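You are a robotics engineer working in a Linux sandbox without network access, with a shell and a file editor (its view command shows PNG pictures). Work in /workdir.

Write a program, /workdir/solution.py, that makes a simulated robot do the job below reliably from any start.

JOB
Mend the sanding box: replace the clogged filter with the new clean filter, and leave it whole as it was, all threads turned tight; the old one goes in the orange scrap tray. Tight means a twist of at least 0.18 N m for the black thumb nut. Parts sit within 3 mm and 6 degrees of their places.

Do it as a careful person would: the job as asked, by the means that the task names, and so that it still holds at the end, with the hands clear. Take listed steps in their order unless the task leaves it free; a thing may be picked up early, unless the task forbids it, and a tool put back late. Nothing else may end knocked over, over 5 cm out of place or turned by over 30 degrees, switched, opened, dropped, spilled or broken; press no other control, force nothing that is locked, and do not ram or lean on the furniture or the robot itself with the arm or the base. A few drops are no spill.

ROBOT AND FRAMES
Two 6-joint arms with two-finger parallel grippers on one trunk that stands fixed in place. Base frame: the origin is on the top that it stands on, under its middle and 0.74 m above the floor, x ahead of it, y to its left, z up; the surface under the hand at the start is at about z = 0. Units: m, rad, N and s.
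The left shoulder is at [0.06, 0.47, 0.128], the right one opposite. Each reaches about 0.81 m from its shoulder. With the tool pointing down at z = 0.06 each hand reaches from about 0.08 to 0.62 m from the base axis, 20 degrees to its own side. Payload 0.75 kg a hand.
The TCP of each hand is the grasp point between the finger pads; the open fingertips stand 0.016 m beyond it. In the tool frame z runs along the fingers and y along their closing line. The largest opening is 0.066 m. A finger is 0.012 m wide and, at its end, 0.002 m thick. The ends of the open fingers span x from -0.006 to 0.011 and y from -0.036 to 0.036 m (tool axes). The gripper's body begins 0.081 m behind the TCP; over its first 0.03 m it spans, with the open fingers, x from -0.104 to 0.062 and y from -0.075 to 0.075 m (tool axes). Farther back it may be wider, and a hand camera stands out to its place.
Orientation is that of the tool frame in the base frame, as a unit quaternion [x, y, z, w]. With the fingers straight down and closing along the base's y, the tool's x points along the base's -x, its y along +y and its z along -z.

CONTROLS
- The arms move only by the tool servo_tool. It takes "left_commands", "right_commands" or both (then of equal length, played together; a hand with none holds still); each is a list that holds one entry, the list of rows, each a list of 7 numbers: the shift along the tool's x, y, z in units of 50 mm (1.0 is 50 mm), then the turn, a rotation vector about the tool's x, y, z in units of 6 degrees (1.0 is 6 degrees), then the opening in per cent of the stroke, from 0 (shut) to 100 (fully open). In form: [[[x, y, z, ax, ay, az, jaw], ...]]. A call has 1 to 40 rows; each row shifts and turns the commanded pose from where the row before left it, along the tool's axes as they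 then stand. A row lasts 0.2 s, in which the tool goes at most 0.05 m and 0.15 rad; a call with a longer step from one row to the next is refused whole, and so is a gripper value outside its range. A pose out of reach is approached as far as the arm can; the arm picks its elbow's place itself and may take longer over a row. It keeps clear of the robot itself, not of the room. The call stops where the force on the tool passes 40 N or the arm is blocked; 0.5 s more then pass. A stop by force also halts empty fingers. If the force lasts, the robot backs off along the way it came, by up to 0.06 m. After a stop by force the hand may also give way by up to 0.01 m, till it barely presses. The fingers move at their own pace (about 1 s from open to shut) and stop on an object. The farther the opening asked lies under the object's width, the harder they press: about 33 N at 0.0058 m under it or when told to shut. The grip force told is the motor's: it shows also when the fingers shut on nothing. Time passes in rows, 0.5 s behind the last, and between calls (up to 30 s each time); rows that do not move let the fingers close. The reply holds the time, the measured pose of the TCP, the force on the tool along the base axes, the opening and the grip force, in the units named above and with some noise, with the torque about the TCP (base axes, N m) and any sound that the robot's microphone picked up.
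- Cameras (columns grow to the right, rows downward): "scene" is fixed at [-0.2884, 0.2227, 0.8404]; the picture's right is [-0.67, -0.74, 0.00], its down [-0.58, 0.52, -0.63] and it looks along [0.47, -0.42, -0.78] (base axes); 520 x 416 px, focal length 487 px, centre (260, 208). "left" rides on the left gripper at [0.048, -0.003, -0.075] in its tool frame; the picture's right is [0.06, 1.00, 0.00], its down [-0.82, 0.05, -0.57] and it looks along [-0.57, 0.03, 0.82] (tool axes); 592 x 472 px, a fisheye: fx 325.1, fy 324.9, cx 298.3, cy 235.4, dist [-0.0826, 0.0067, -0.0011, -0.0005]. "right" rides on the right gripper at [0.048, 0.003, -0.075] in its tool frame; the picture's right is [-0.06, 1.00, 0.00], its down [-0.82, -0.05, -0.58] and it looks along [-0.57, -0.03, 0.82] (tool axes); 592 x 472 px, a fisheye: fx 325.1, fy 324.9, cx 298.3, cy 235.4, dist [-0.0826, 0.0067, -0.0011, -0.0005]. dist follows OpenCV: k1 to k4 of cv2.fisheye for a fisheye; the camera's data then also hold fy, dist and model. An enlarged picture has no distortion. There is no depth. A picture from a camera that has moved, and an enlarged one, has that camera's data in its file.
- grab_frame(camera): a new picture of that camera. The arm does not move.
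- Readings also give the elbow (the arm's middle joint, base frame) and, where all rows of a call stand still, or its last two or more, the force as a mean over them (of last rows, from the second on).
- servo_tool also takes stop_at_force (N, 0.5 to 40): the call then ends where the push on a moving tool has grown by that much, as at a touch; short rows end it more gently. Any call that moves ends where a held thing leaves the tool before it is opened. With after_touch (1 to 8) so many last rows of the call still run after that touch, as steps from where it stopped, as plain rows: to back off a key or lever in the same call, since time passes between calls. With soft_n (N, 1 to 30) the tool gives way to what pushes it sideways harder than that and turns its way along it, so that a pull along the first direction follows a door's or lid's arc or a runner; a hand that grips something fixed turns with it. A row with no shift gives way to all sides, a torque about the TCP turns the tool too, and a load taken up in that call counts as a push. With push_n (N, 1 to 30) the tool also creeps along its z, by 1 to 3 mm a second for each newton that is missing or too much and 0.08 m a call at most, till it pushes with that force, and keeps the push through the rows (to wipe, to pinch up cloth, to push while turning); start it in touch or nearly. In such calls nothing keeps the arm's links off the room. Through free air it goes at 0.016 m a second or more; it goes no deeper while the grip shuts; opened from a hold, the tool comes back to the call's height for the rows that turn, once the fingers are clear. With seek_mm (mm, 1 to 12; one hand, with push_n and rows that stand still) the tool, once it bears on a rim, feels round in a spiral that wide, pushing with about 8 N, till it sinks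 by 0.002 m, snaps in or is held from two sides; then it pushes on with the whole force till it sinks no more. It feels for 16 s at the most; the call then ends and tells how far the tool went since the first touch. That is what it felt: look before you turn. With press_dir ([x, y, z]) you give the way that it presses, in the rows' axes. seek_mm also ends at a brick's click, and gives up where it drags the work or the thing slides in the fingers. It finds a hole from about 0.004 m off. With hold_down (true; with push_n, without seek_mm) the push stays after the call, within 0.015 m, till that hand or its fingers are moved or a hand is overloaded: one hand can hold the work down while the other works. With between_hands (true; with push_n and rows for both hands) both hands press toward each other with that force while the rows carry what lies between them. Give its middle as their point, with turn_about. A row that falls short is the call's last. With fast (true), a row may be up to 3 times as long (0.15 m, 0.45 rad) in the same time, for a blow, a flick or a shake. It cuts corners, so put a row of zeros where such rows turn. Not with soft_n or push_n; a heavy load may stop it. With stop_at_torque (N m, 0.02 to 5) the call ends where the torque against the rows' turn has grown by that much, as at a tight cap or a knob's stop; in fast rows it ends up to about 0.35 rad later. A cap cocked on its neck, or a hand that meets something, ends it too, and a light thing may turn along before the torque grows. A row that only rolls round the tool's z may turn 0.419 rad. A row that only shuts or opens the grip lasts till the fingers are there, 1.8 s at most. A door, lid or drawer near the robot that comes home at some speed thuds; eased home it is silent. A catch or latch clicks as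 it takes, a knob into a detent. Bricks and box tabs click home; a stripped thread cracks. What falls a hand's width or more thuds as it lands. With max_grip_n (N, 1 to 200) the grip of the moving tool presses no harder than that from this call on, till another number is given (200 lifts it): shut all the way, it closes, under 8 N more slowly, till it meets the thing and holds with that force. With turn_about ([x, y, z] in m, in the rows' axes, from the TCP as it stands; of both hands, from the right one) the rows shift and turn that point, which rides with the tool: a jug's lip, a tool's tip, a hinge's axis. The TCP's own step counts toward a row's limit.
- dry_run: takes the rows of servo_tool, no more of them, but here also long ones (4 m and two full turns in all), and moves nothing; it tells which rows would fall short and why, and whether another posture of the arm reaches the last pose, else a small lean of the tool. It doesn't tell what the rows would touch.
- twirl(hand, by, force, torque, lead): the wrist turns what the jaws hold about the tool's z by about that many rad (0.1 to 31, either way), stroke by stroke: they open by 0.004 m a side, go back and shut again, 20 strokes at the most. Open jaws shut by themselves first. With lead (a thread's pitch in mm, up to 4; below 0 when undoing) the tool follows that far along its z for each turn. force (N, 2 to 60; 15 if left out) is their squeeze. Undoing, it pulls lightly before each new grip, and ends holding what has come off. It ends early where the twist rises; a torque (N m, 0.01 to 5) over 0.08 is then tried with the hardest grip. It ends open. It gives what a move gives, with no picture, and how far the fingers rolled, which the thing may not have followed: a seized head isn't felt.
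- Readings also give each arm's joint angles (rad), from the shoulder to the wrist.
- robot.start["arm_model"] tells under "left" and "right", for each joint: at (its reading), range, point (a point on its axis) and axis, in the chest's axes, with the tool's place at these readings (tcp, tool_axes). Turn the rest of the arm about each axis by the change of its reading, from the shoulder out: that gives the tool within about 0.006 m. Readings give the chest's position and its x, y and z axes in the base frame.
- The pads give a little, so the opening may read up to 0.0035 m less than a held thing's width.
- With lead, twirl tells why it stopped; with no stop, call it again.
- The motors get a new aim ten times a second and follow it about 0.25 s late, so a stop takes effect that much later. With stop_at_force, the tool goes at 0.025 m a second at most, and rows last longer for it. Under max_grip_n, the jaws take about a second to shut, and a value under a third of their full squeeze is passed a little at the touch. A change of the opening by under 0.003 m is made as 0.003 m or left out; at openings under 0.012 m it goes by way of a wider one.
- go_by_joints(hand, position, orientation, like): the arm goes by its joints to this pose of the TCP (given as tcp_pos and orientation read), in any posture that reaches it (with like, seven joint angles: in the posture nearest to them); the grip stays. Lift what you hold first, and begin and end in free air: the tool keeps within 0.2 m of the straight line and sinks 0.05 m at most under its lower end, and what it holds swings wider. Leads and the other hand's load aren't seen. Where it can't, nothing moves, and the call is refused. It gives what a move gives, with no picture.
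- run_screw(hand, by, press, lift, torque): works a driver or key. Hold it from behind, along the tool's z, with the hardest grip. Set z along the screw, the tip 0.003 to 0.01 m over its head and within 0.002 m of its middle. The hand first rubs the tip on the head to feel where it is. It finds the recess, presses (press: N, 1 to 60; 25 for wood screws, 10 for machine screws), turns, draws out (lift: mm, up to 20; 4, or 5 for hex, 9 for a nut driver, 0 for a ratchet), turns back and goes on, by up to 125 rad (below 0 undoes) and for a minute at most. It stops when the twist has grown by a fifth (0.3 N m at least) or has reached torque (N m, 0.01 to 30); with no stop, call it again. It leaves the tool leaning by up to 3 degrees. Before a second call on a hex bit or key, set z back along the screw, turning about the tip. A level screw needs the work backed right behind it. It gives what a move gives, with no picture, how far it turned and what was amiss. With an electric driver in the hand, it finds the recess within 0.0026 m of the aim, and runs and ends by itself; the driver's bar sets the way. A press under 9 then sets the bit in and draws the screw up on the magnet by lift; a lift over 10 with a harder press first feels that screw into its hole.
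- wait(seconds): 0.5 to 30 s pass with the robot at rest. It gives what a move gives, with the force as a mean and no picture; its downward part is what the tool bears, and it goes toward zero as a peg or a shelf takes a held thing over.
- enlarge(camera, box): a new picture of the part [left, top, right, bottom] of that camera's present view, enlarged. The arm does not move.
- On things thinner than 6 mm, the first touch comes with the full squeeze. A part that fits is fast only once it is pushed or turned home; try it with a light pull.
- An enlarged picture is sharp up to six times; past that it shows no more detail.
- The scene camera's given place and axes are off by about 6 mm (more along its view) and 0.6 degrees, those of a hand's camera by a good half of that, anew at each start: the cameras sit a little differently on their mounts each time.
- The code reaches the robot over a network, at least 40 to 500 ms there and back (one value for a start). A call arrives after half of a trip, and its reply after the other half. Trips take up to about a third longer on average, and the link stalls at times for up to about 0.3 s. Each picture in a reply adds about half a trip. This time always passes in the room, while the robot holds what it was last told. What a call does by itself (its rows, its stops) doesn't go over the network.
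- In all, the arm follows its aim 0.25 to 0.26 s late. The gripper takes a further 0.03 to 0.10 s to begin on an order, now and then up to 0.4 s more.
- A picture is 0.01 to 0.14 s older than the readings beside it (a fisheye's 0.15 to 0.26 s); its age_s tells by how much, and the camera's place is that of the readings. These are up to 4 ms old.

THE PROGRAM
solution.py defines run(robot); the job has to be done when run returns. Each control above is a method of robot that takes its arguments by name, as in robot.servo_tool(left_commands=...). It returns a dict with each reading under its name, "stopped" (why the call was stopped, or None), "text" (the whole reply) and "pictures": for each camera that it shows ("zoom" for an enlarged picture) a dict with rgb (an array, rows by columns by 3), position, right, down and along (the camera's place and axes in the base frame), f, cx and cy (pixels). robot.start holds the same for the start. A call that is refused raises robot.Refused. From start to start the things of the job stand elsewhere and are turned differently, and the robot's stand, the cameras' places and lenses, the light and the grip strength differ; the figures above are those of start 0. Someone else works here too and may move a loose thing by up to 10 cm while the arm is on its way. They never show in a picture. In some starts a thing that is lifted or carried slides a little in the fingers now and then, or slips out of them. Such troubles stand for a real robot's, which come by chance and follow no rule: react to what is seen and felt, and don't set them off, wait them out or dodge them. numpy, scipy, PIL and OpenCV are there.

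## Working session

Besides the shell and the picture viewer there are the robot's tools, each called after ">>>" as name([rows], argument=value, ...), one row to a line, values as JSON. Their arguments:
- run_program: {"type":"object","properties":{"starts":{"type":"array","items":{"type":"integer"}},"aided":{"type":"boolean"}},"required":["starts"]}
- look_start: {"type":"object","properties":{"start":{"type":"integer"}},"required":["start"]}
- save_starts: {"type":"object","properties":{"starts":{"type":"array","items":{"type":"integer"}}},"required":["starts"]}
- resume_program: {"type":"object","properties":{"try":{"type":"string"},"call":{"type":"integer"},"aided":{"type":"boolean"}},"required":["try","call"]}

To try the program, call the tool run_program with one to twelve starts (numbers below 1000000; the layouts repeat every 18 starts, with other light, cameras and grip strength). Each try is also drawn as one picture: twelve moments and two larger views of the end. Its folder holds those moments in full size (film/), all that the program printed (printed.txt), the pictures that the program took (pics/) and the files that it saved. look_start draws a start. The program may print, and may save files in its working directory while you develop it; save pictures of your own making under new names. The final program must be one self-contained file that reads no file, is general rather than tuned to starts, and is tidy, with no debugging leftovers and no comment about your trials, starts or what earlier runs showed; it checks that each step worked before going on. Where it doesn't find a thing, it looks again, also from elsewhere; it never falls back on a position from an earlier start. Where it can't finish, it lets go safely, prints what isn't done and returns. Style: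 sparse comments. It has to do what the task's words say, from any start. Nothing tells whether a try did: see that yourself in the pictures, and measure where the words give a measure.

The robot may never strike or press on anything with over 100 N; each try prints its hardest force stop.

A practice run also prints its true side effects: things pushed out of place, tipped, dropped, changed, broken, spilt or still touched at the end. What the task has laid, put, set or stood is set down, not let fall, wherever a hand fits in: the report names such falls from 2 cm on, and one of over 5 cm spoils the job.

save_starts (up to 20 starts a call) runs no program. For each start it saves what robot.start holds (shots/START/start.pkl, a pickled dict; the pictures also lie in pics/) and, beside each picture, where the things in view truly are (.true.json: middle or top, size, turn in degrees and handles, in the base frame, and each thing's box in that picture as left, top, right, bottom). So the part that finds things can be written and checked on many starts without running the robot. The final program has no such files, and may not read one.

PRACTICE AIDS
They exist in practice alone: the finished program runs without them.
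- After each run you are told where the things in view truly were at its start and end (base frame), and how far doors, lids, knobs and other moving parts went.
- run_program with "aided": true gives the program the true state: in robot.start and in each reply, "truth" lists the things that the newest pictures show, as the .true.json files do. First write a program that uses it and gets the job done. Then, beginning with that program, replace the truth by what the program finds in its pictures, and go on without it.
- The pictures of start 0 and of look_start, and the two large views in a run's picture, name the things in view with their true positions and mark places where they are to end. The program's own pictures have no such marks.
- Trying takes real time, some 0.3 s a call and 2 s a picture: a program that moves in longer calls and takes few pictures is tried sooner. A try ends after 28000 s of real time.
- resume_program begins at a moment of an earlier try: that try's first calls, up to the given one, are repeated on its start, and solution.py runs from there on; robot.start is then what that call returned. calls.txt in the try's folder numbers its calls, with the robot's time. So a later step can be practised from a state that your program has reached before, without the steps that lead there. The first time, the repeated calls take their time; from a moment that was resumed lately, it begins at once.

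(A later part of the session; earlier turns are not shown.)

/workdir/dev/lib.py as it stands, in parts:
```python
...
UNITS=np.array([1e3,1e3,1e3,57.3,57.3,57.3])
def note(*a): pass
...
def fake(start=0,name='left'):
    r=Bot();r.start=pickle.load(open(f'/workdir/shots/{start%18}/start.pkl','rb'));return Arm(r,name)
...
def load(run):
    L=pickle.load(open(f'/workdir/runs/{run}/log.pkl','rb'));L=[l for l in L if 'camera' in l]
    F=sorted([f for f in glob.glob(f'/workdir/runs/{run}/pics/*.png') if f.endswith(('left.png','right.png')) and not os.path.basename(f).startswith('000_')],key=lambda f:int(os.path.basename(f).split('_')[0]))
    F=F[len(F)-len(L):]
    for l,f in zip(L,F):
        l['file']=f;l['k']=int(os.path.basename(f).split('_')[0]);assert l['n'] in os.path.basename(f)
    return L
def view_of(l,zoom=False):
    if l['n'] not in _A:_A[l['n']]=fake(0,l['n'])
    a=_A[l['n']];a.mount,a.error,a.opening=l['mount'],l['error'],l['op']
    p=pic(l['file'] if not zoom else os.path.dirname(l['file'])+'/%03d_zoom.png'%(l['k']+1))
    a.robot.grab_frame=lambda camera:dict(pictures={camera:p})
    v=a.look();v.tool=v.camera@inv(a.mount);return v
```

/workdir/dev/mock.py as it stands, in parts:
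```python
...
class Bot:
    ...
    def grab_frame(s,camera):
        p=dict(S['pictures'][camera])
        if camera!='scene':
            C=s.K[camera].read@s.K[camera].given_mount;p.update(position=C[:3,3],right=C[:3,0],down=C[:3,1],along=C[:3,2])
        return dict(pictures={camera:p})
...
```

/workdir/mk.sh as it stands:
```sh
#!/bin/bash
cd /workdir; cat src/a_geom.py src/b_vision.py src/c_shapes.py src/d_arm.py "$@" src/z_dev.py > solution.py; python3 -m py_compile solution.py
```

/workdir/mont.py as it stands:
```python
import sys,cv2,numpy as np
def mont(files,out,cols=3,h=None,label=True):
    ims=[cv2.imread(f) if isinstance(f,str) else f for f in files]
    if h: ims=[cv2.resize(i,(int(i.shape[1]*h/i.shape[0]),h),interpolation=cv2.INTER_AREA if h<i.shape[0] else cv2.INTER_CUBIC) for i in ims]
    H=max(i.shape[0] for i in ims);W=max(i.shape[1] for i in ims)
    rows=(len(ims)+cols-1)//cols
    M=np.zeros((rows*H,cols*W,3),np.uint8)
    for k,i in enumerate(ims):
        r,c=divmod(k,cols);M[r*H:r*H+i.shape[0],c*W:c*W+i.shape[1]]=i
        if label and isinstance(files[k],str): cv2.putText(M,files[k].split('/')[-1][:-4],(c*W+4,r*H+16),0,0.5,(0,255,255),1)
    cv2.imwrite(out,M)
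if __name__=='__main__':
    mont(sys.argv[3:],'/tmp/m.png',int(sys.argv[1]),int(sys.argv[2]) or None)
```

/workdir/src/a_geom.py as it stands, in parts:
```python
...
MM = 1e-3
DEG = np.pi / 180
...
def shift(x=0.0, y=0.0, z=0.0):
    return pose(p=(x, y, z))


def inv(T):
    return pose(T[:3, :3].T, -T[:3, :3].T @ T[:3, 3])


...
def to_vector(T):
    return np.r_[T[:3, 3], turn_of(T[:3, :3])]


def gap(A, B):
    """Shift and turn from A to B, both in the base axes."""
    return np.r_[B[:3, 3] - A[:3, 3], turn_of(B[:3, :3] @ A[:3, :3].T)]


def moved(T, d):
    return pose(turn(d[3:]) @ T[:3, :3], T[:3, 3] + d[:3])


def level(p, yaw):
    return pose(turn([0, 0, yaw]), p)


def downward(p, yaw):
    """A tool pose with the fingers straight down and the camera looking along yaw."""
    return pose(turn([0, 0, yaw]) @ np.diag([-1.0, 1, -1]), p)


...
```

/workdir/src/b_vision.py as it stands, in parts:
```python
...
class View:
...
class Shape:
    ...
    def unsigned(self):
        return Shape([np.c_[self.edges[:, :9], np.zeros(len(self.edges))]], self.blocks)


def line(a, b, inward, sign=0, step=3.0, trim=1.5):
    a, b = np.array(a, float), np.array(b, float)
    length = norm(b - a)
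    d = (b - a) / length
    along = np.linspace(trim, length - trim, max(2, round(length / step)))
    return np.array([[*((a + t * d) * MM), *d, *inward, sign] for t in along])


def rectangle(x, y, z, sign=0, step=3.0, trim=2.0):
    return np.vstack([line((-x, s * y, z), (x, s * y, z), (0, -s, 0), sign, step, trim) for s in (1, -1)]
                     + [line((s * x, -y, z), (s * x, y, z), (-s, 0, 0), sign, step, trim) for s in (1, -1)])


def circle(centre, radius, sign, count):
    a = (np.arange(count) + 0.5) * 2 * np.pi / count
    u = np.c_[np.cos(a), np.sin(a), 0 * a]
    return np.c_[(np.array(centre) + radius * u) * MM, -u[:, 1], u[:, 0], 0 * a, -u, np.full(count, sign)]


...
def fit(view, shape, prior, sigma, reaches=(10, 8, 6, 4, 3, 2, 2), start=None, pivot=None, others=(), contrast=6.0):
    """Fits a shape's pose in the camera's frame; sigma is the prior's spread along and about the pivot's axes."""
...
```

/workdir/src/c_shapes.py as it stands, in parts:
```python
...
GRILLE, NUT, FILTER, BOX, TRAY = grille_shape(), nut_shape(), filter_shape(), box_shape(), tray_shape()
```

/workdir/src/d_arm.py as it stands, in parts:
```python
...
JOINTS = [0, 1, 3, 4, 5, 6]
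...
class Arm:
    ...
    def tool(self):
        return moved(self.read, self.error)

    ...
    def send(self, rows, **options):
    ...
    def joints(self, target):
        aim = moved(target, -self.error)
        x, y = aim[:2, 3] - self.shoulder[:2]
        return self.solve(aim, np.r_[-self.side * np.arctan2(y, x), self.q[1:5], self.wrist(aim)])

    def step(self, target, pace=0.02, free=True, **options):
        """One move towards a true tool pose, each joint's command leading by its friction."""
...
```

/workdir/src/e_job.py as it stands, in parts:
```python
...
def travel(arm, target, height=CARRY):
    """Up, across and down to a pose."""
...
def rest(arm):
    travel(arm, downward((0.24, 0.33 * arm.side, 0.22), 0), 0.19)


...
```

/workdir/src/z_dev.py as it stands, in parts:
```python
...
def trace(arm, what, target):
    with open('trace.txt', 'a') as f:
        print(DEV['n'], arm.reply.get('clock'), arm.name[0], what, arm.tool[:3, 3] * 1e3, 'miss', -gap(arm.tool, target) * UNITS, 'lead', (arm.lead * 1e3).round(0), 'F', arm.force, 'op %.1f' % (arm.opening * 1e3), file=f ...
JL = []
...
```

```bash
cd /workdir; for s in 1 7; do sed -n '/===== taking off the grille/,/CRASH/p' runs/011_start$s/notes.txt | sed 's/  */ /g' | cut -c1-170 | head -32; done; grep -e 'nut height' -e MISHAP -e 'grips right' -e pull -e 'feels right' runs/011_start[47]/notes.txt | sed 's/  */ /g' | cut -c15-190
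```

```text
256 362 ===== taking off the grille
259 367 l sees box 0.67 539 [167.93 12.79 81.78] 90.38 tilt 0.47 err [-2.23 -0.89 0.53]
261 369 l sees grille 0.67 572 [166.79 14.98 83.6 ] -89.55 tilt 0.33 err [-1.97 -0.49 0.54]
264 373 l sees grille 0.75 387 [167.03 14.13 83.42] -89.56 tilt 0.33 err [-1.97 -0.49 0.54]
266 375 l sees grille 0.74 351 [167.44 13.85 84.25] -89.54 tilt 0.33 err [-1.97 -0.49 0.54]
268 377 l sees grille 0.71 323 [167.35 13.87 84.18] -89.54 tilt 0.25 err [-1.97 -0.49 0.54]
269 378 l grips grille 5.3 [-0.2 0.99 1.26 -0.01 0.14 -0.4 ]
277 394 l feels grille 0.67 258 [-0.45 -0. 3.04 -0.08 -0.27 -0.21]
294 414 l lowered grille [-0.02 -0.27 1.52 -0.11 0.28 0.09] aim 1.0 [-0.9 0.4 7.6] [([0.277, 0.38, 0.011], 0.0, 0)]
301 423 l sees grille 0.48 362 [275.56 385.12 1.65] 0.18 tilt 1.82 err [-1.97 -0.49 0.54]
302 423 l sees grille 0.69 367 [275.91 379.17 1.43] 0.12 tilt 1.86 err [-1.97 -0.49 0.54]
302 423 ===== putting the clogged filter in the tray
305 430 l sees tray 0.72 275 [182.7 211.35 32.64] -0.08 tilt 0.85 err [-1.97 -0.49 0.54]
307 435 l sees tray 0.88 274 [190.08 213.98 32.36] 0.57 tilt 0.07 err [-1.97 -0.49 0.54]
309 439 l sees box 0.78 315 [166.6 14.46 79.77] 90.16 tilt 0.56 err [-1.97 -0.49 0.54]
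311 441 l sees clogged filter 0.54 315 [167.4 12.67 58.37] -89.53 tilt 0.39 err [-2.48 -0.72 0.54]
314 444 l sees clogged filter 0.61 254 [167.63 13.38 57.48] -89.49 tilt 0.37 err [-2.48 -0.72 0.54]
318 449 l sees clogged filter 0.55 235 [167.4 13.36 59.53] -89.48 tilt 0.41 err [-2.48 -0.72 0.54]
321 452 l sees clogged filter 0.58 229 [167.54 13.21 58.82] -89.53 tilt 0.31 err [-2.48 -0.72 0.54]
322 454 l grips clogged filter 7.0 [ 0.82 -0.09 1.03 0. -0.16 0.01]
330 467 l sees tray 0.84 64 [208.03 200.3 3.12] 0.31 tilt 0.78 err [-2.48 -0.72 0.54]
338 477 l feels clogged filter 0.83 187 [-0.23 0.04 -1.89 -0.09 1.26 -0.19]
339 479 left stopped stopped in row 4 (left hand): the force on the tool passed its limit at 54 N (the readings are from after the stop); the commanded pose is now the me
339 479 MISHAP the left hand was stopped
344 484 l sees tray 0.81 95 [208.03 199.07 -1.52] 0.28 tilt 0.54 err [-2.48 -0.72 0.54]
346 486 l feels clogged filter 0.83 183 [ 0.52 0.01 3.06 -0.04 1.64 -0.1 ]
347 488 left stopped stopped in row 5 (left hand): the force on the tool passed its limit at 55 N (the readings are from after the stop); the commanded pose is now the me
347 488 MISHAP the left hand was stopped
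352 494 l sees tray 0.6 74 [230.53 197.91 -4.33] 0.11 tilt 0.83 err [-2.48 -0.72 0.54]
355 500 left stopped stopped in row 7 (left hand): the force on the tool passed its limit at 43 N (the readings are from after the stop); the commanded pose is now the me
355 500 MISHAP the left hand was stopped
360 508 left stopped stopped in row 2 (left hand): the force on the tool passed its limit at 47 N (the readings are from after the stop); the commanded pose is now the me
430 590 ===== taking off the grille
433 596 l sees box 0.69 562 [166.63 -44.96 78.44] 88.9 tilt 0.44 err [-1.91 1.58 3.12]
436 599 l sees grille 0.72 573 [166.35 -43.39 81.4 ] -91.22 tilt 0.24 err [-1.53 1.79 3.13]
439 602 l sees grille 0.78 361 [166.23 -43.41 80.32] -91.25 tilt 0.27 err [-1.53 1.79 3.13]
442 605 l sees grille 0.75 320 [166.57 -43.29 83.34] -91.44 tilt 0.08 err [-1.53 1.79 3.13]
444 608 l sees grille 0.68 305 [166.94 -42.64 81.13] -91.48 tilt 0.29 err [-1.53 1.79 3.13]
445 609 l grips grille 5.3 [ 0.6 -0.82 -0.98 -0.09 -0.08 -0.15]
453 623 l feels grille 0.66 240 [ 0.64 -0.01 0.74 0.18 0.09 0.01]
471 647 l lowered grille [-0.29 -0.09 4.46 -0.2 -0.08 -0.06] aim 4.0 [ 0.7 -0.1 14.2] [([0.275, 0.322, 0.011], 1.0, 0)]
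478 655 l sees grille 0.68 340 [273.92 326.59 0.85] 0.1 tilt 1.86 err [-1.53 1.79 3.13]
478 655 ===== putting the clogged filter in the tray
484 663 l sees tray 0.68 282 [188.35 162.57 29.18] 0.4 tilt 1.21 err [-1.53 1.79 3.13]
486 668 l sees tray 0.87 282 [189.04 158.66 29.56] 0.52 tilt 0.41 err [-1.53 1.79 3.13]
488 672 l sees box 0.76 324 [166.07 -44.76 77.28] 88.1 tilt 0.26 err [-1.53 1.79 3.13]
490 674 l sees clogged filter 0.56 315 [166.33 -43.73 54.24] -91.44 tilt 0.12 err [-1.78 1.72 3.13]
493 677 l sees clogged filter 0.69 236 [166.7 -43.69 56.04] -91.02 tilt 0.05 err [-1.78 1.72 3.13]
495 680 l sees clogged filter 0.64 210 [166.69 -43.33 56.45] -91.52 tilt 0.17 err [-1.78 1.72 3.13]
501 687 l sees clogged filter 0.65 191 [166.54 -42.96 56. ] -91.61 tilt 0.06 err [-1.78 1.72 3.13]
502 688 l grips clogged filter 7.0 [ 0.3 0.56 1.3 0.09 0.08 -0.11]
510 700 l sees tray 0.84 69 [177.9 174.27 3.63] -0.86 tilt 0.92 err [-1.78 1.72 3.13]
512 702 l feels clogged filter 0.87 149 [ 0.45 -0.01 3.49 0.29 -0.03 -0.05]
513 704 left stopped stopped in row 6 (left hand): the force on the tool passed its limit at 54 N (the readings are from after the stop); the commanded pose is now the me
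513 704 MISHAP the left hand was stopped
518 710 l sees tray 0.62 86 [156.6 178.28 -6.22] -0.89 tilt 0.58 err [-1.78 1.72 3.13]
521 716 left stopped stopped in row 8 (left hand): the force on the tool passed its limit at 40 N (the readings are from after the stop); the commanded pose is now the me
521 716 MISHAP the left hand was stopped
526 723 left stopped stopped in row 2 (left hand): the force on the tool passed its limit at 49 N (the readings are from after the stop); the commanded pose is now the me
526 723 MISHAP the left hand was stopped
531 730 left stopped stopped in row 2 (left hand): the force on the tool passed its limit at 51 N (the readings are from after the stop); the commanded pose is now the me
531 730 MISHAP the left hand was stopped
531 730 CRASH Traceback (most recent call last):
4/notes.txt:93 143 l nut height 0.5 95 [0.11 0.05 6.61] [([0.16, 0.033, 0.1], -145.0, 0), ([0.16, -0.123, 0.094], -90.0, 0)]
4/notes.txt:100 152 l pull 3.42 [ 0.3 -1.2 -1.8]
4/notes.txt:207 313 r nut height 0.18 77 [-0.92 -0.33 8.68] [([0.302, 0.014, 0.018], -142.0, 0), ([0.16, -0.123, 0.1], -142.0, 0)]
4/notes.txt:207 313 MISHAP the right nut is not on its stud
4/notes.txt:290 440 r nut height 0.13 85 [-0.41 -0.08 7.86] [([0.302, 0.014, 0.018], -142.0, 0), ([0.16, -0.123, 0.1], 168.0, 0)]
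4/notes.txt:290 440 MISHAP the right nut is not on its stud
4/notes.txt:377 571 r nut height 0.1 83 [0.23 0.11 0.67] [([0.302, 0.014, 0.018], -142.0, 0), ([0.16, -0.123, 0.1], 112.0, 0)]
4/notes.txt:377 571 MISHAP the right nut is not on its stud
4/notes.txt:463 699 r nut height 0.17 88 [-0.89 -0.32 7.95] [([0.302, 0.014, 0.018], -142.0, 0), ([0.16, -0.123, 0.1], 61.0, 0)]
4/notes.txt:463 699 MISHAP the right nut is not on its stud
7/notes.txt:88 129 l nut height 0.49 93 [0.13 0.23 6.08] [([0.16, 0.033, 0.1], -137.0, 0), ([0.16, -0.123, 0.094], -90.0, 0)]
7/notes.txt:94 135 l pull 4.91 [-0.6 0. -3.1]
7/notes.txt:213 298 r nut height 0.19 97 [-0.18 0.01 6.45] [([0.302, 0.017, 0.018], -135.0, 0), ([0.16, -0.123, 0.1], -142.0, 0)]
7/notes.txt:213 298 MISHAP the right nut is not on its stud
7/notes.txt:297 414 r nut height 0.18 95 [-0.38 -0.19 6.21] [([0.302, 0.017, 0.018], -135.0, 0), ([0.16, -0.123, 0.1], 172.0, 0)]
7/notes.txt:297 414 MISHAP the right nut is not on its stud
7/notes.txt:378 527 r nut height 0.67 94 [0.05 0.33 5.61] [([0.302, 0.017, 0.018], -135.0, 0), ([0.159, -0.125, 0.1], 130.0, 0)]
7/notes.txt:380 530 r grips right nut 26.2 [-0.55 0.56 -0.96 0.14 -0.23 0.05]
7/notes.txt:384 533 r pull 6.71 [-1.4 -3.4 -1.7]
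7/notes.txt:389 541 MISHAP the right nut slipped out of the fingers
7/notes.txt:404 558 r grips right nut 26.2 [ 0.65 -0.15 1.11 -0.13 0.02 0.33]
7/notes.txt:410 566 r feels right nut 0.82 74 [ 0.7 -0.22 2.08 -0.08 0.17 0.33]
7/notes.txt:513 704 MISHAP the left hand was stopped
7/notes.txt:521 716 MISHAP the left hand was stopped
7/notes.txt:526 723 MISHAP the left hand was stopped
7/notes.txt:531 730 MISHAP the left hand was stopped
```

```bash
cd /workdir; cat > dev/t3.py <<'E'
exec(open('/workdir/dev/lib.py').read())
import itertools
def multi(v,sh,P,**k):
    pr=inv(v.camera)@P
    F=sorted([fit(v,sh,pr,[.005]*3+[.03]*3,start=pr@shift(x*MM,y*MM,z*MM),**k) for x,y,z in itertools.product((-3,0,3),(-3,0,3),(-5,0,5))],key=lambda f:-f.merit)
    return F[0]
for run,sh,calls,P in (('011_start7',FILTER,(490,493,495,501),level([.1665,-.0433,.056],-91.5*DEG)),('011_start1',GRILLE.unsigned(),(261,264,266,268),level([.1673,.0139,.084],-89.5*DEG))):
    for l in load(run):
        if l['call'] in calls:
            v=view_of(l);f=multi(v,sh,P);T=v.camera@f.T
            print(run,l['k'],l['call'],round(f.share,2),f.count,T[:3,3]*1e3,'tool',v.tool[:3,3]*1e3,'rel',to_vector(inv(T)@v.tool@downward([0,0,0],0))*UNITS)
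        if l['call'] in (510,512,277) and l['load'] and (l['call']>500)==(run[-1]=='7'):
            v=view_of(l);f=multi(v,sh,v.tool@l['held']);T=v.camera@f.T
            print(run,l['k'],l['call'],round(f.share,2),f.count,'held rel',to_vector(inv(T)@v.tool@downward([0,0,0],0))*UNITS)
E
python3 dev/t3.py; awk '$1>=496 && $1<=509' runs/011_start7/trace.txt | sed 's/  */ /g' | cut -c1-170;  awk '$1>=265 && $1<=274' runs/011_start1/trace.txt | sed 's/  */ /g' | cut -c1-170
```

```text
011_start7 540 490 0.56 315 [166.33 -43.73  54.27] tool [166.22 -15.5  161.62] rel [-28.11  -0.95 107.38  -0.1    0.11  -0.68]
011_start7 543 493 0.69 236 [166.7  -43.7   56.05] tool [164.69 -49.3  119.43] rel [ 5.67 -1.87 63.38 -0.19  0.08 -0.45]
011_start7 545 495 0.64 210 [166.69 -43.35  56.45] tool [166.27 -47.32  92.91] rel [ 3.9  -0.25 36.47 -0.09 -0.14  0.26]
011_start7 551 501 0.65 191 [166.54 -42.96  56.  ] tool [166.61 -46.56  73.84] rel [ 3.57  0.17 17.84 -0.07  0.11 -0.11]
011_start7 561 510 0.88 149 held rel [ 3.41  0.04 16.32 -0.1   0.25  0.06]
011_start7 563 512 0.87 149 held rel [ 3.36  0.09 16.51 -0.28  0.03  0.05]
011_start1 300 261 0.67 572 [166.79  14.98  83.59] tool [165.22  42.95 193.99] rel [-28.48  -1.71 110.27   0.08  -0.29  -0.51]
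011_start1 303 264 0.75 387 [167.03  14.12  83.42] tool [165.98  10.69 147.24] rel [ 3.06 -1.01 63.84 -0.07 -0.42  0.03]
011_start1 305 266 0.74 351 [167.44  13.84  84.25] tool [166.41   9.89 120.79] rel [ 3.73 -1.06 36.56  0.01 -0.09 -0.49]
011_start1 307 268 0.71 323 [167.35  13.87  84.18] tool [167.68   9.14 102.9 ] rel [ 4.65  0.26 18.73  0.08  0.24  0.01]
011_start1 317 277 0.67 258 held rel [ 4.33 -0.   16.94  0.07  0.27  0.21]
496 682.3 l step [167.9 -47.3 77. ] miss [ 1.36 -0.13 0.55 0.04 -0.12 0.51] lead [ 3. 17. 7. -2. -2. -6.] F [ 0.4 -1.2 1.4] op 25.5
497 683.5 l step [167. -46.7 74.5] miss [ 0.46 0.47 -1.95 -0.04 -0.04 0.35] lead [ 4. -17. 7. 2. -2. -2.] F [ 1.4 -5.4 0.7] op 25.5
498 684.7 l step [164.8 -47.7 75.1] miss [-1.74 -0.53 -1.35 -0.05 0.12 0.1 ] lead [ 2. 17. -7. -1. 2. -2.] F [-1.2 6.1 -0.8] op 25.5
499 686.1 l step [165.5 -47.2 78.1] miss [-1.04 -0.03 1.65 0.19 0.2 -0.39] lead [ -2. -19. -7. -5. 2. -2.] F [-0.2 0.3 -1.5] op 25.5
500 687.0 l step [166.9 -46.8 75.4] miss [ 0.36 0.37 -1.05 0.11 0.12 -0.3 ] lead [ -2. -20. 7. -2. -2. 6.] F [ 1.1 -6.5 -0.6] op 25.5
503 689.8 l step [167.1 -46.8 81.7] miss [ 0.1 -0.3 -4.25 0.24 -0.08 -0. ] lead [ -1. -21. -7. 1. 2. -3.] F [-0.5 0. -3.3] op 7.0
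504 691.4 l step [167.1 -46.7 96.9] miss [ 0.1 -0.2 -0.3 0. -0.16 0. ] lead [ -2. -17. -7. 5. 2. -2.] F [-0.4 0. -2.8] op 7.0
505 692.8 l step [166.7 -46.3 110. ] miss [-0.3 0.2 1.55 -0.08 0.08 0. ] lead [ -2. -17. -7. 2. 2. -2.] F [ 0.5 0.3 -2.3] op 7.0
506 694.0 l step [167.4 -45.7 118.7] miss [ 0.4 0.8 -1. 0.08 -0.08 -0. ] lead [ -1. -10. -7. -2. 2. -2.] F [-0.9 0.7 -2. ] op 7.0
507 695.5 l step [167.5 -46.4 165.3] miss [ 0.1 -0.7 5.3 -0.64 -0.17 0.17] lead [-1. 17. -7. -2. 2. -2.] F [-2. 7.6 -2.8] op 7.0
508 698.7 l step [193. 158.4 164.1] miss [ 0.35 -0.26 4.1 -0.57 0.16 -0.49] lead [ -2. -17. 7. 2. -2. 2.] F [ 1.1 -4.1 0.6] op 7.0
509 700.3 l step [192.4 160.1 86.5] miss [-0.25 1.44 -1.24 0.26 0.08 0.53] lead [ 2. 17. 7. -2. -2. 2.] F [1.1 0.3 1.4] op 7.0
265 374.8 l step [166.7 10.3 121.8] miss [-0.34 0.09 0.4 -0.11 0.12 -0.39] lead [ 1. 17. 7. -2. -2. -2.] F [ 0. -1.8 2.1] op 23.0
267 376.6 l step [168. 9.2 104.3] miss [ 0.53 -0.73 0.07 0.13 0.17 0.08] lead [-2. 17. 7. -5. -2. 2.] F [ 0.2 -2. 1.9] op 23.0
270 380.2 l step [167.6 10.4 108.4] miss [-0.8 0.6 -5.75 0.57 0.09 -0.08] lead [ -2. -21. -7. -1. 2. -2.] F [ 0. -1.9 -4.8] op 5.3
271 381.9 l step [167.1 10.7 124.2] miss [-1.3 0.9 -1.2 0.49 0.17 0.08] lead [ -4. -17. -7. 2. 2. -5.] F [-0.4 0.7 -4.6] op 5.3
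272 383.4 l step [169.1 10.3 137.5] miss [ 0.7 0.5 0.85 -0.24 -0.25 0. ] lead [ -2. -17. -7. -2. 2. -2.] F [-1.1 0.4 -3.8] op 5.3
273 385.5 l step [168.7 10. 148.5] miss [ 0.3 0.2 0.6 0. -0.16 0.16] lead [-1. 18. -7. 5. 2. -5.] F [-1.1 5.7 -3.9] op 5.3
274 386.6 l step [168.1 10.1 160.4] miss [-0.6 0.1 0.4 0.24 0.25 -0. ] lead [ -1. -20. -7. -1. 2. -1.] F [-0.1 0.5 -4.3] op 5.3
```

```bash
cd /workdir; cat > dev/t4.py <<'E'
import pickle,numpy as np,sys
np.set_printoptions(precision=1,suppress=True,linewidth=200)
for run in sys.argv[1:]:
  J=pickle.load(open(f'/workdir/runs/{run}/joints.pkl','rb'))
  for n in ('left','right'):
    out=[]
    for j in range(6):
        last=0;rev=[];same=[];stuck=[];prev=None
        for e in J:
            if e['n']!=n:continue
            w=e['went'][j]*1e3;c=(e['way']+e['lead']-e['before'])[j]*1e3
            small=np.abs(e['way']).max()<0.06 and e['F'][2]<4
            if prev is None or e['call']!=prev+1: last=0
            prev=e['call']
            if abs(w)>1:
                if small and last:
                    (rev if np.sign(w)!=last else same).append((c-w)*np.sign(w))
                last=np.sign(w)
            else:
                if small and last and np.sign(c)!=last and abs(c)>3: stuck.append(abs(c))
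                if abs(c)>1:last=0
        f=lambda a:'%3d %s'%(len(a),np.percentile(a,[10,50,90])) if len(a) else '-'
        if j<3 or len(sys.argv)<3:print(run,n,j,'rev',f(rev),'same',f(same),'stuck',f(stuck))
E
python3 dev/t4.py 011_start0; python3 dev/t4.py 011_start1 011_start4 011_start7
```

```text
011_start0 left 0 rev  10 [-0.2  1.4  3.6] same  12 [-3.4 -1.1 -0.1] stuck   8 [3.3 4.  5.1]
011_start0 left 1 rev  21 [ 2.2 31.  33.8] same  28 [-36.1  -1.8   1.2] stuck  26 [ 5.3 35.3 37.4]
011_start0 left 2 rev  47 [ 0.6 10.2 13.8] same  44 [-17.2  -3.9   0.8] stuck   8 [11.1 15.2 17.3]
011_start0 left 3 rev  48 [-1.   2.4  5.3] same  21 [-6.7 -2.7 -1.6] stuck  18 [4.3 6.2 8. ]
011_start0 left 4 rev  48 [-3.5  2.2  5.5] same  43 [-9.2 -3.7  3.9] stuck   5 [5.  7.2 9.7]
011_start0 left 5 rev  48 [-2.4  2.7  6.4] same  32 [-8.3 -2.6 -0.6] stuck  10 [3.7 5.4 7.1]
011_start0 right 0 rev  27 [-0.5  1.2  4.5] same  32 [-5.2 -2.6 -0.5] stuck   9 [3.7 4.3 4.4]
011_start0 right 1 rev  47 [25.8 32.1 35.5] same  44 [-8.  -2.4  1.5] stuck  26 [ 5.  32.3 36.3]
011_start0 right 2 rev  60 [ 5.3  9.6 13.9] same  49 [-7.3 -1.9  3. ] stuck  12 [ 8.6 14.5 17.6]
011_start0 right 3 rev  71 [-0.4  2.9  5.5] same  29 [-6.3 -3.2 -1.5] stuck  16 [4.2 6.1 8. ]
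011_start0 right 4 rev  52 [-0.9  3.   7. ] same  59 [-7.8 -2.1  3.2] stuck   7 [4.  6.1 8.8]
011_start0 right 5 rev  74 [-3.4  1.7  5.6] same  32 [-8.8 -4.4 -1.4] stuck  16 [3.4 4.7 6.7]
011_start1 left 0 rev   7 [-3.6 -1.1  1.3] same   8 [-3.4 -1.9 -1. ] stuck   8 [4.1 5.5 6.6]
011_start1 left 1 rev  19 [24.1 30.8 37.3] same  30 [-3.7 -0.4  5. ] stuck   7 [35.2 36.6 39.9]
011_start1 left 2 rev  17 [ 3.7 10.4 16.3] same  32 [-7.5 -1.6  3.5] stuck   5 [11.  14.5 15.3]
011_start1 right 0 rev   5 [-1.3 -0.8  3.8] same   9 [-3.8 -1.3 -0.1] stuck   4 [3.4 4.2 5.3]
011_start1 right 1 rev   4 [ 3.6 18.2 39.5] same  11 [-6.  -1.   0.9] stuck  10 [ 5.1  5.5 35.5]
011_start1 right 2 rev  15 [ 2.1 11.6 14.4] same  18 [-11.1  -1.2   2. ] stuck   2 [11.5 13.1 14.7]
011_start4 left 0 rev   1 [-0.8 -0.8 -0.8] same   3 [-2.3 -1.5 -0.6] stuck   3 [3.6 3.6 4.4]
011_start4 left 1 rev   4 [ 8.  36.3 41.7] same  13 [-5.6 -1.6  2.9] stuck   5 [31.3 35.2 37.2]
011_start4 left 2 rev  20 [ 3.3 11.1 14.9] same  13 [-7.4 -3.5 -0. ] stuck   2 [11.3 12.4 13.6]
011_start4 right 0 rev   8 [-0.7  1.6  4.1] same  17 [-5.1 -2.   0. ] stuck   7 [3.7 4.1 5.4]
011_start4 right 1 rev  26 [24.5 32.7 34.8] same  27 [-20.5  -2.6  -0.2] stuck  12 [ 5.4 34.8 35.9]
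011_start4 right 2 rev  25 [ 9.3 11.4 14.3] same  28 [-10.5  -2.5   0.9] stuck  10 [10.9 14.5 15.9]
011_start7 left 0 rev  21 [-1.   1.1  4.2] same  12 [-5.2 -2.2 -1.2] stuck   4 [4.  4.8 5.7]
011_start7 left 1 rev  27 [15.4 30.6 35.7] same  34 [-8.4 -1.   4. ] stuck   8 [25.8 35.8 39.9]
011_start7 left 2 rev  37 [ 5.6 10.1 14.7] same  36 [-10.9  -1.3   3.1] stuck   6 [14.3 15.4 18.1]
011_start7 right 0 rev  10 [-0.6  0.5  3.2] same  11 [-2.9 -2.  -0.8] stuck   6 [3.6 4.  5.7]
011_start7 right 1 rev  15 [11.7 32.7 35.9] same  33 [-6.9 -1.   1. ] stuck  10 [ 5.1 18.6 35.8]
011_start7 right 2 rev  21 [ 4.4 12.  15.7] same  42 [-6.2 -1.6  2.5] stuck   4 [12.3 14.7 15.2]
```

```bash
cd /workdir; cat > dev/t5.py <<'E'
import pickle,numpy as np,sys,cv2
ims=[]
D={(j,k):[] for j in range(6) for k in (0,1)}
for run in sys.argv[1:]:
  J=pickle.load(open(f'/workdir/runs/{run}/joints.pkl','rb'))
  for n in ('left','right'):
    for j in range(6):
        last=0;prev=None;acc=0;big=0
        for e in J:
            if e['n']!=n:continue
            w=e['went'][j]*1e3;c=(e['way']+e['lead']-e['before'])[j]*1e3
            ok=np.abs(e['way']).max()<0.08 and e['F'][2]<4
            if prev is None or e['call']>prev+1 or e['F'][2]>4: last=0;acc=0
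            prev=e['call'];acc+=c
            if last and ok:
                sg=np.sign(acc);D[j,int(sg!=last)].append((abs(acc),w*sg,big))
            if abs(w)>1: last=np.sign(w);acc=0;big=abs(w)>10
            else: acc-=w
for k in (0,1):
  for j in range(6):
    im=np.full((300,300,3),255,np.uint8);x0=[0,28,5,0,0,0][j]*k;s=12
    for t in range(0,25,5):
        cv2.line(im,(t*s,0),(t*s,300),(220,220,220));cv2.line(im,(0,270-t*s),(300,270-t*s),(220,220,220))
    cv2.line(im,(0,270),(270,0),(0,200,0))
    for c,w,b in D[j,k]: cv2.circle(im,(int((c-x0)*s),int(270-w*s)),2,(0,0,255) if b else (255,0,0),-1)
    cv2.putText(im,f'j{j} {"rev" if k else "same"} x0={x0}',(5,15),0,.5,0);cv2.rectangle(im,(0,0),(299,299),0);ims.append(im)
sys.path.insert(0,'/workdir');from mont import mont;mont(ims,'/tmp/m.png',6)
E
python3 dev/t5.py 011_start0 011_start1 011_start4 011_start7
```

```text
(no output)
```

View /tmp/m.png

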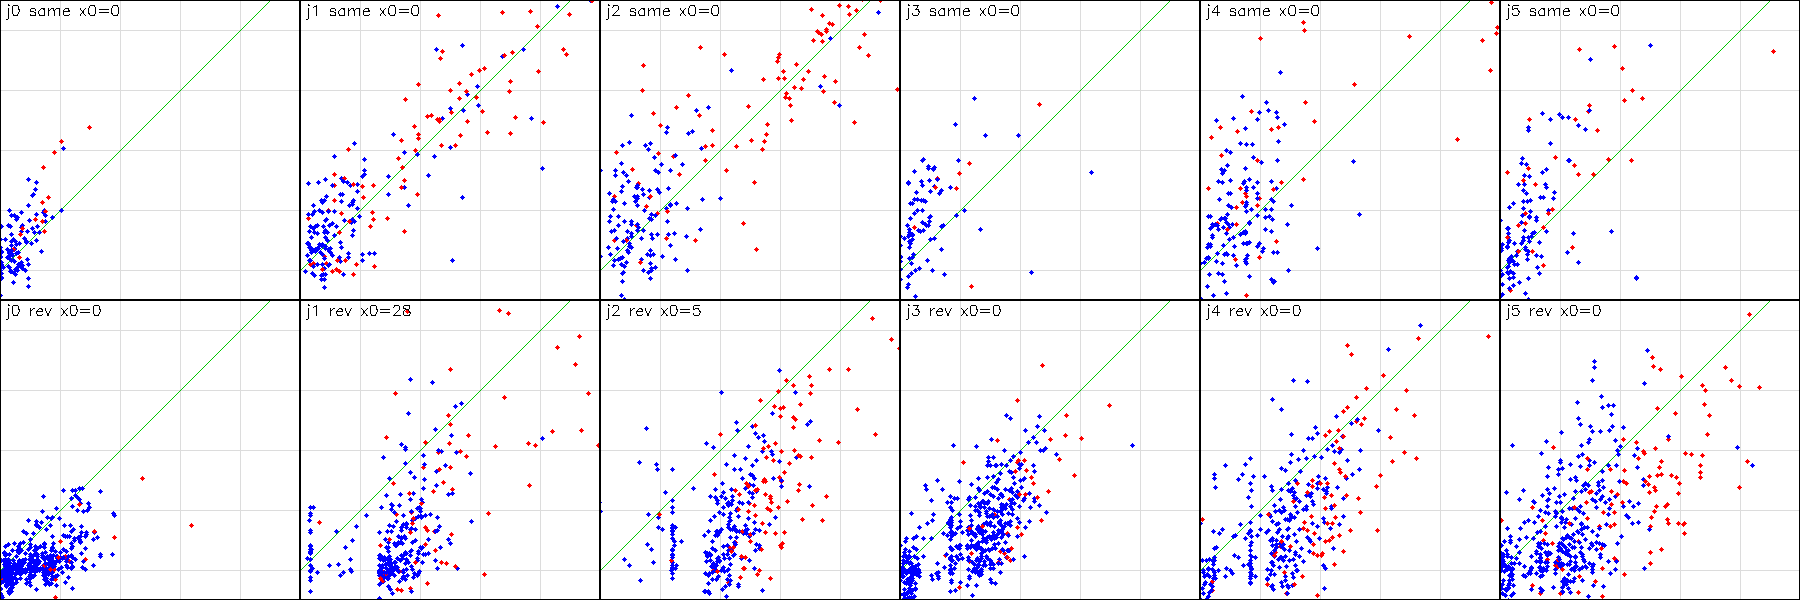

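```bash
cd /workdir; cat > dev/t6.py <<'E'
exec(open('/workdir/dev/lib.py').read())
import re
for run in ('011_start0','011_start7','011_start1'):
    T={};prev={}
    for ln in open(f'runs/{run}/trace.txt'):
        p=np.array(re.findall(r'\[([^\]]*)\]',ln)[0].split(),float);n=ln.split()[2]
        T[int(ln.split()[0])]=(p,p-prev.get(n,p));prev[n]=p
    R=[]
    L=load(run)
    for l in L:
        if l['call']-1 in T: R.append(np.r_[l['read'][:3,3]*1e3-T[l['call']-1][0],T[l['call']-1][1][2]])
    R=np.array(R)
    for nm,m in (('down',R[:,3]<-5),('small',abs(R[:,3])<5),('up',R[:,3]>5)): print(run,nm,m.sum(),R[m,:3].mean(0),R[m,:3].std(0))
    D=np.array([gap(a['read'],b['read'])*UNITS for a,b in zip(L,L[1:]) if b['call']==a['call']+1]);print(' pic-pic',len(D),D.std(0))
E
python3 dev/t6.py; cat runs/011_start0/pics/$(ls runs/011_start0/pics | grep left.json | sed -n 9p) | tr -d ' \n'; echo; sed -n 40,43p runs/011_start0/calls.txt | cut -c1-400; python3 -c "
import pickle;S=pickle.load(open('shots/0/start.pkl','rb'));print({k:v for k,v in S.items() if k.startswith('left')})"
```

```text
011_start0 down 16 [ 0.27 -0.21 -1.14] [0.31 0.18 0.2 ]
011_start0 small 24 [ 0.13 -0.23 -0.77] [0.36 0.35 0.21]
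011_start0 up 10 [ 0.11 -0.15 -0.63] [0.43 0.26 0.19]
 pic-pic 15 [0.04 0.15 0.12 0.02 0.01 0.03]
011_start7 down 23 [ 0.01  0.02 -1.25] [0.46 0.19 0.45]
011_start7 small 15 [ 0.16  0.01 -0.88] [0.46 0.19 0.39]
011_start7 up 8 [-0.05  0.12 -0.82] [0.47 0.45 0.44]
 pic-pic 6 [0.04 0.06 0.04 0.01 0.   0.01]
011_start1 down 19 [-0.09 -0.18 -1.46] [0.39 0.3  0.28]
011_start1 small 10 [ 0.09  0.04 -0.95] [0.42 0.38 0.56]
011_start1 up 6 [-0.18 -0.1  -1.18] [0.47 0.3  0.54]
 pic-pic 5 [0.05 0.15 0.21 0.02 0.01 0.02]
{"position":[0.189,-0.0093,0.1793],"right":[-0.7697,-0.637,-0.0415],"down":[-0.5519,0.6314,0.5449],"along":[-0.3209,0.4422,-0.8376],"f":325.1,"cx":298.3,"cy":235.4,"fy":324.9,"dist":[-0.0826,0.0067,-0.0011,-0.0005],"model":"fisheye","age_s":0.219}
40 54.7 s servo_tool
41 55.7 s servo_tool
42 59.1 s servo_tool
43 60.1 s servo_tool
{'left_tcp_pos': [0.29, 0.0201, 0.2486], 'left_orientation': [0.0, 1.0, 0.007, -0.003], 'left_wrist_force': [0.4, 0.6, -0.2], 'left_moment': [-0.01, 0.01, -0.01], 'left_opening': 0.0659, 'left_finger_force': 0.1, 'left_joint angles': [1.1, 0.682, 0.0, 0.457, 0.0, 2.016, 1.096], 'left_elbow': [0.167, 0.2597, 0.323]}
```

```bash
cd /workdir; python3 - <<'E'
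exec(open('/workdir/dev/lib.py').read())
for n in ('left','right'):
    D=[]
    for s in range(18):
        a=fake(s,n);v=View(a.robot.start['pictures'][n]);D.append(to_vector(a.given_mount@inv(inv(a.read)@v.camera))*UNITS)
        M=inv(a.read)@v.camera;D[-1][:3]=M[:3,3]*1e3
    print(n,np.mean(D,0),np.std(D,0))
E
cat > dev/e8.py <<'E'
def main(robot):
    a=Arm(robot,'left');b=Arm(robot,'right');rest(b);rng=np.random.default_rng(1)
    T=downward([.16,.03,.17],-np.pi/2);travel(a,T)
    r=robot.grab_frame(camera='left');note(list(r.keys()))
    R=[]
    for i in range(60):
        tgt=moved(T,np.r_[rng.normal(size=3)*.0015,rng.normal(size=3)*.005])
        for k in range(2):
            q0=a.q.copy();l0=a.lead.copy();a.step(tgt);e=JL[-1];Q=[a.q.copy()];lead=a.lead.copy()
            for j in range(2):
                a.send([[0]*6]);Q.append(a.q.copy())
            R.append((q0,e['way']+e['lead']-e['before'],e['way'],Q,np.array(a.reply['left_joint angles'])[JOINTS]))
    pickle.dump(R,open('R.pkl','wb'))
E
./mk.sh src/e_job.py dev/e8.py
```

```text
left [ 47.93  -3.02 -73.65  -0.01   0.04   0.01] [0.45 0.33 0.35 0.08 0.06 0.08]
right [ 47.89   2.96 -74.27  -0.02   0.01  -0.01] [0.38 0.32 0.38 0.08 0.07 0.07]
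```

>>> run_program(starts=[0], aided=true)

```text
start 0: the program ran to its end; ended at 304 s after 363 calls; force stops 0; side effects: none; picture: runs/012_start0/film.png
truly, at the start (base frame, m): clean filter middle [0.106, -0.282, 0.03], turned -99.0 degrees; slatted grille middle [0.16, -0.045, 0.095], turned -90.0 degrees; black thumb nut middle [0.16, 0.033, 0.094], turned -90.0 degrees; black thumb nut middle [0.16, -0.123, 0.094], turned -90.0 degrees; clogged filter middle [0.16, -0.045, 0.062], turned -90.0 degrees; scrap tray top [0.185, 0.155, 0.014], turned -90.0 degrees; sanding box middle [0.175, -0.045, 0.056], turned -90.0 degrees; repair board middle [0.21, -0.045, 0.005], turned -90.0 degrees; orange scrap tray middle [0.185, 0.155, 0.023], turned -90.0 degrees; sanding box leaflet middle [0.532, -0.03, 0.133], turned -78.0 degrees
truly, at the end (base frame, m): clean filter middle [0.106, -0.282, 0.03], turned -99.0 degrees; slatted grille middle [0.16, -0.045, 0.095], turned -90.0 degrees; black thumb nut middle [0.16, 0.033, 0.094], turned -90.0 degrees; black thumb nut middle [0.16, -0.123, 0.094], turned -90.0 degrees; clogged filter middle [0.16, -0.045, 0.062], turned -90.0 degrees; scrap tray top [0.185, 0.155, 0.014], turned -90.0 degrees; sanding box middle [0.175, -0.045, 0.056], turned -90.0 degrees; repair board middle [0.21, -0.045, 0.005], turned -90.0 degrees; orange scrap tray middle [0.185, 0.155, 0.023], turned -90.0 degrees; sanding box leaflet middle [0.532, -0.03, 0.133], turned -78.0 degrees
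```

```bash
cd /workdir; cat runs/012_start0/notes.txt; python3 - <<'E'
import pickle,numpy as np
np.set_printoptions(precision=1,suppress=True,linewidth=200)
R=pickle.load(open('runs/012_start0/R.pkl','rb'))
for q0,c,way,Q,ja in R[20:32]: print('way',way*1e3,'went',(Q[0]-q0)*1e3,'then',(Q[1]-Q[0])*1e3,(Q[2]-Q[1])*1e3,'ja',(ja-Q[2])*1e3)
f=lambda g:np.array([g(*r) for r in R])*1e3
print('creep1',f(lambda q0,c,w,Q,j:Q[1]-Q[0]).std(0),'creep2',f(lambda q0,c,w,Q,j:Q[2]-Q[1]).std(0),'ja',f(lambda q0,c,w,Q,j:j-Q[2]).std(0),f(lambda q0,c,w,Q,j:j-Q[2]).mean(0))
print('dir',f(lambda q0,c,w,Q,j:(Q[1]-Q[0])*np.sign(w)).mean(0),f(lambda q0,c,w,Q,j:(Q[2]-Q[1])*np.sign(w)).mean(0))
E
```

```text
3 6 ['stopped', 'text', 'taken', 'truth', 'pictures']
way [ -2.8 -10.9  28.8   7.8 -21.8  -2.9] went [ -1.1  -5.3  25.    9.4 -16.2  -1.8] then [-0.1 -2.6  3.5 -0.  -1.  -0.1] [-0.  -0.4  0.2 -0.   0.1 -0. ] ja [-0.8 -0.4 -1.   1.4 -0.4  0.4]
way [-1.6 -2.7  0.  -1.6 -4.8 -0.9] went [-0.7 -0.1 -0.2 -1.1 -1.4  0.8] then [-0.7 -1.3  0.9 -1.1 -1.3 -0.6] [ 0.3  0.1 -1.6 -0.   1.4  0.3] ja [-0.7  0.8 -0.1  0.5 -0.1 -0.1]
way [-2.9  2.  -1.1  4.   2.8 -3.3] went [-6.1 -1.  -0.1  6.2 -0.3 -5.2] then [-0.2  0.4 -0.9 -0.   0.5 -0.2] [-0.2  0.4 -0.9 -0.   0.5 -0.2] ja [-0.2  1.1 -0.1  1.4  0.2  0.5]
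way [ 3.5  2.2  0.9 -2.2  2.   2.2] went [ 2.1  6.4 -2.4 -6.4  4.6  1.2] then [-0.3  0.9 -0.3  1.1  1.1 -0.4] [-0.  -0.3  1.1 -0.  -0.8 -1.5] ja [ 0.  -1.   1.5 -0.3 -0.7  1.1]
way [ 8.9 -5.9 -5.4 -5.2  7.5  4.8] went [ 9.1 -8.7 -6.3 -1.9  4.4  3.6] then [ 0.   0.2 -2.  -0.   1.8  0. ] [-0.5 -2.   1.4  0.6 -2.1 -0.5] ja [ 0.4  0.6  0.4 -1.   0.2 -0. ]
way [ 0.2  4.6  1.4 -3.9  3.4  1.6] went [ 2.   3.   2.5 -8.1  4.2 -0.2] then [ 0.6  1.3  0.1 -0.6  1.4  0.7] [ 0.2 -0.4  1.2  0.  -0.9  0.2] ja [-0.4  0.6 -2.5  0.7  2.4  0.3]
way [ -1.5   4.2 -10.2  -0.8  -1.8   3.8] went [ -0.4   7.5 -11.1   0.2  -3.7   5.2] then [-0.1  1.1 -2.   0.   0.9 -0.1] [-0.6 -0.1 -0.5  1.7 -0.5 -0.8] ja [ 0.7 -0.9  1.1 -3.2  0.6  2.9]
way [-0.4 -4.3  3.4 -2.7  1.4 -0.5] went [ 1.8 -3.2  3.5 -2.3  3.5  2. ] then [ 0.3  0.4 -1.3 -0.6  3.7  0.3] [ 0.2 -0.5  0.4  0.   0.1  0.2] ja [-0.6  0.3 -1.4 -0.3  0.4  0.5]
way [-11.3  -4.3  12.7  10.6 -13.2  -4.1] went [ -6.6  -4.1   8.2   5.7 -10.1   1.5] then [-0.5 -0.2 -0.  -0.   0.2 -0.5] [-0.  -0.4  0.2  0.   0.1 -0. ] ja [-0.5  0.   0.1  0.  -0.9 -0.5]
way [-4.2  0.4  4.2  4.9 -3.5 -5.1] went [-5.5 -0.5  1.4 10.2 -7.3 -6.4] then [-0.7 -1.7  5.5  0.  -3.9 -0.8] [-0.1 -0.4  0.5  0.  -0.2 -0.1] ja [-1.2  0.5 -1.3 -0.2  0.4 -0.3]
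way [  1.    4.5  -8.3  -2.   10.8 -12.8] went [ -0.7   5.6  -6.2  -4.7   8.2 -11.6] then [ 0.8  2.7 -3.7  0.   1.   0.8] [-0.2  0.4 -0.9 -0.   0.5 -0.2] ja [-1.2 -1.2  0.5  0.5 -0.4 -1.4]
way [ 1.  -4.2  2.5  2.7  1.  -2. ] went [-0.3 -1.5  0.7  3.8  3.2 -7.7] then [ 0.1 -0.9  0.3  0.   0.6  0.1] [ 0.2 -0.5  0.4  0.   0.1  0.2] ja [-1.1 -0.3  1.2  0.7 -1.3  0.9]
creep1 [1.  1.7 2.4 1.5 2.  1.6] creep2 [0.3 0.6 1.  0.6 0.9 0.6] ja [0.8 0.9 1.2 1.1 1.2 1.2] [-0.3 -0.2  0.1 -0.   0.1  0.2]
dir [0.5 1.1 1.5 0.5 0.9 0.4] [ 0.1  0.3  0.5  0.  -0.   0.1]
```

```bash
cd /workdir; python3 - <<'E'
import pickle,numpy as np,cv2,sys
sys.path.insert(0,'/workdir');from mont import mont
R=pickle.load(open('runs/012_start0/R.pkl','rb'))
C=np.cumsum([r[1] for r in R],0)*1e3;JA=np.array([r[4] for r in R])*1e3;Q=np.array([r[3][2] for r in R])*1e3
ims=[]
for j in range(6):
    im=np.full((220,900,3),255,np.uint8);s=[12,4,8,12,12,12][j]
    for X,col in ((JA,(0,0,255)),(Q,(255,0,0))):
        lag=C[:,j]-X[:,j];lag-=np.mean(lag);d=np.r_[0,np.diff(X[:,j])]
        o=0 if X is JA else 450
        for l,w in zip(lag,d): cv2.circle(im,(int(o+225+w*12),int(110-l*s)),2,col,-1)
        cv2.line(im,(o+225,0),(o+225,220),(200,200,200))
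        m=abs(d)>2;print(j,'ja' if X is JA else 'Q ','K %.1f sd %.2f'%(np.mean(lag[m]*np.sign(d[m])),np.std(lag[m]*np.sign(d[m]))),'n0',(abs(d)<.6).sum())
    cv2.line(im,(0,110),(900,110),(200,200,200));cv2.rectangle(im,(0,0),(899,219),0);ims.append(im)
mont(ims,'/tmp/m.png',2)
E
```

```text
0 ja K 2.2 sd 2.25 n0 21
0 Q  K 2.2 sd 2.04 n0 17
1 ja K 17.2 sd 3.53 n0 17
1 Q  K 17.0 sd 3.71 n0 7
2 ja K 6.1 sd 5.47 n0 12
2 Q  K 5.9 sd 5.51 n0 8
3 ja K 2.1 sd 2.07 n0 29
3 Q  K 1.9 sd 2.17 n0 12
4 ja K 2.7 sd 4.22 n0 13
4 Q  K 2.6 sd 4.43 n0 7
5 ja K 2.7 sd 2.66 n0 23
5 Q  K 2.8 sd 2.86 n0 9
```

View /tmp/m.png

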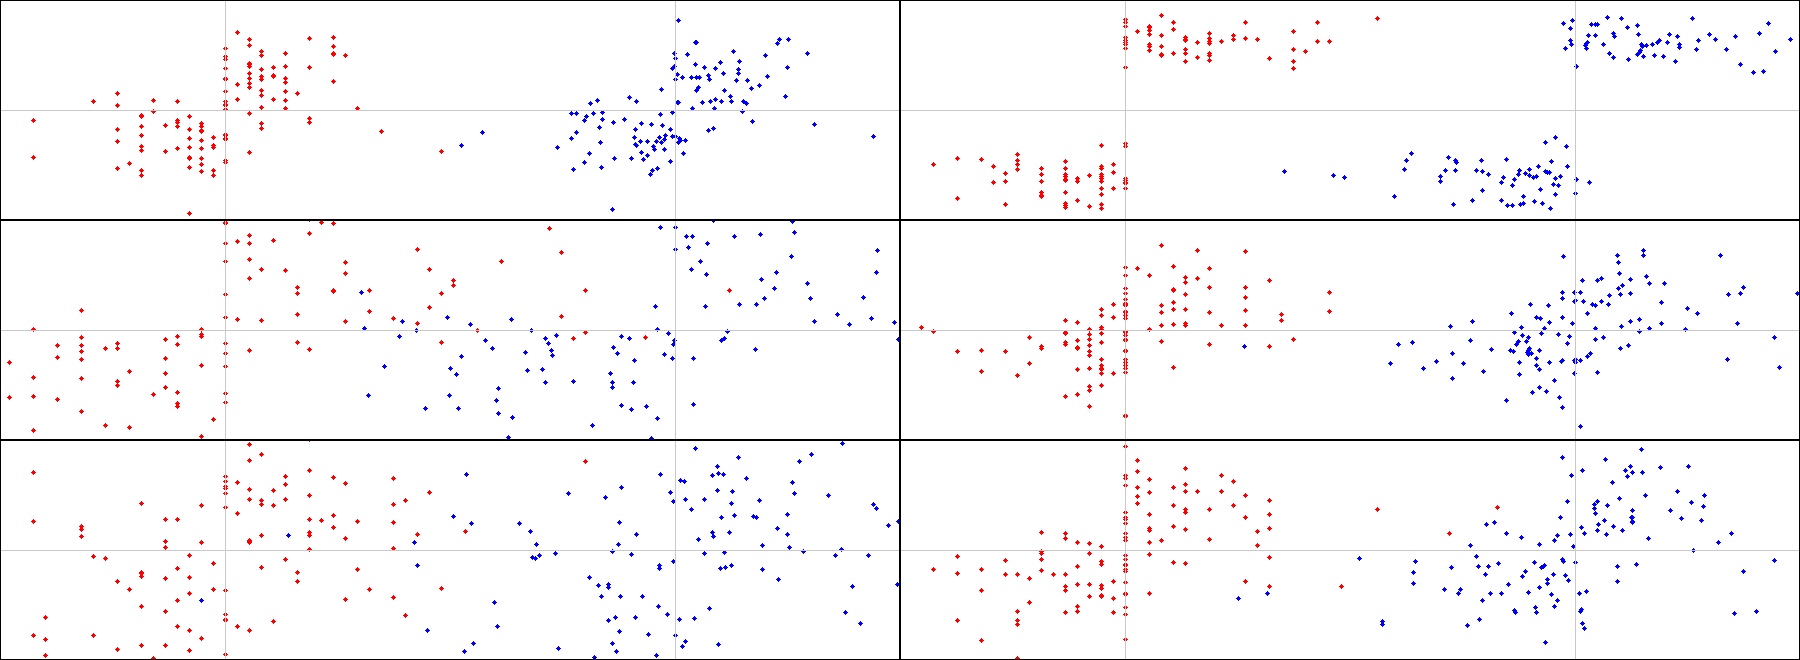

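```bash
cd /workdir; python3 - <<'E'
import pickle,numpy as np,cv2,sys
sys.path.insert(0,'/workdir');from mont import mont
R=pickle.load(open('runs/012_start0/R.pkl','rb'))
C=np.cumsum([r[1] for r in R],0)*1e3;JA=np.array([r[4] for r in R])*1e3;Q=np.array([r[3][2] for r in R])*1e3
ims=[]
for j in range(6):
    im=np.full((220,900,3),255,np.uint8);s=[12,4,6,12,8,12][j]
    lag=C[:,j]-JA[:,j];lag-=np.mean(lag);d=np.r_[0,np.diff(JA[:,j])]
    for i,(l,w) in enumerate(zip(lag,d)): cv2.circle(im,(10+7*i,int(110-l*s)),3,(0,0,255) if w>.5 else (255,0,0) if w<-.5 else (0,160,0),-1)
    cv2.line(im,(0,110),(900,110),(200,200,200));cv2.rectangle(im,(0,0),(899,219),0);cv2.putText(im,f'j{j} +-{110/s:.0f}',(5,15),0,.5,0);ims.append(im)
mont(ims,'/tmp/m.png',2)
E
```

```text
(no output)
```

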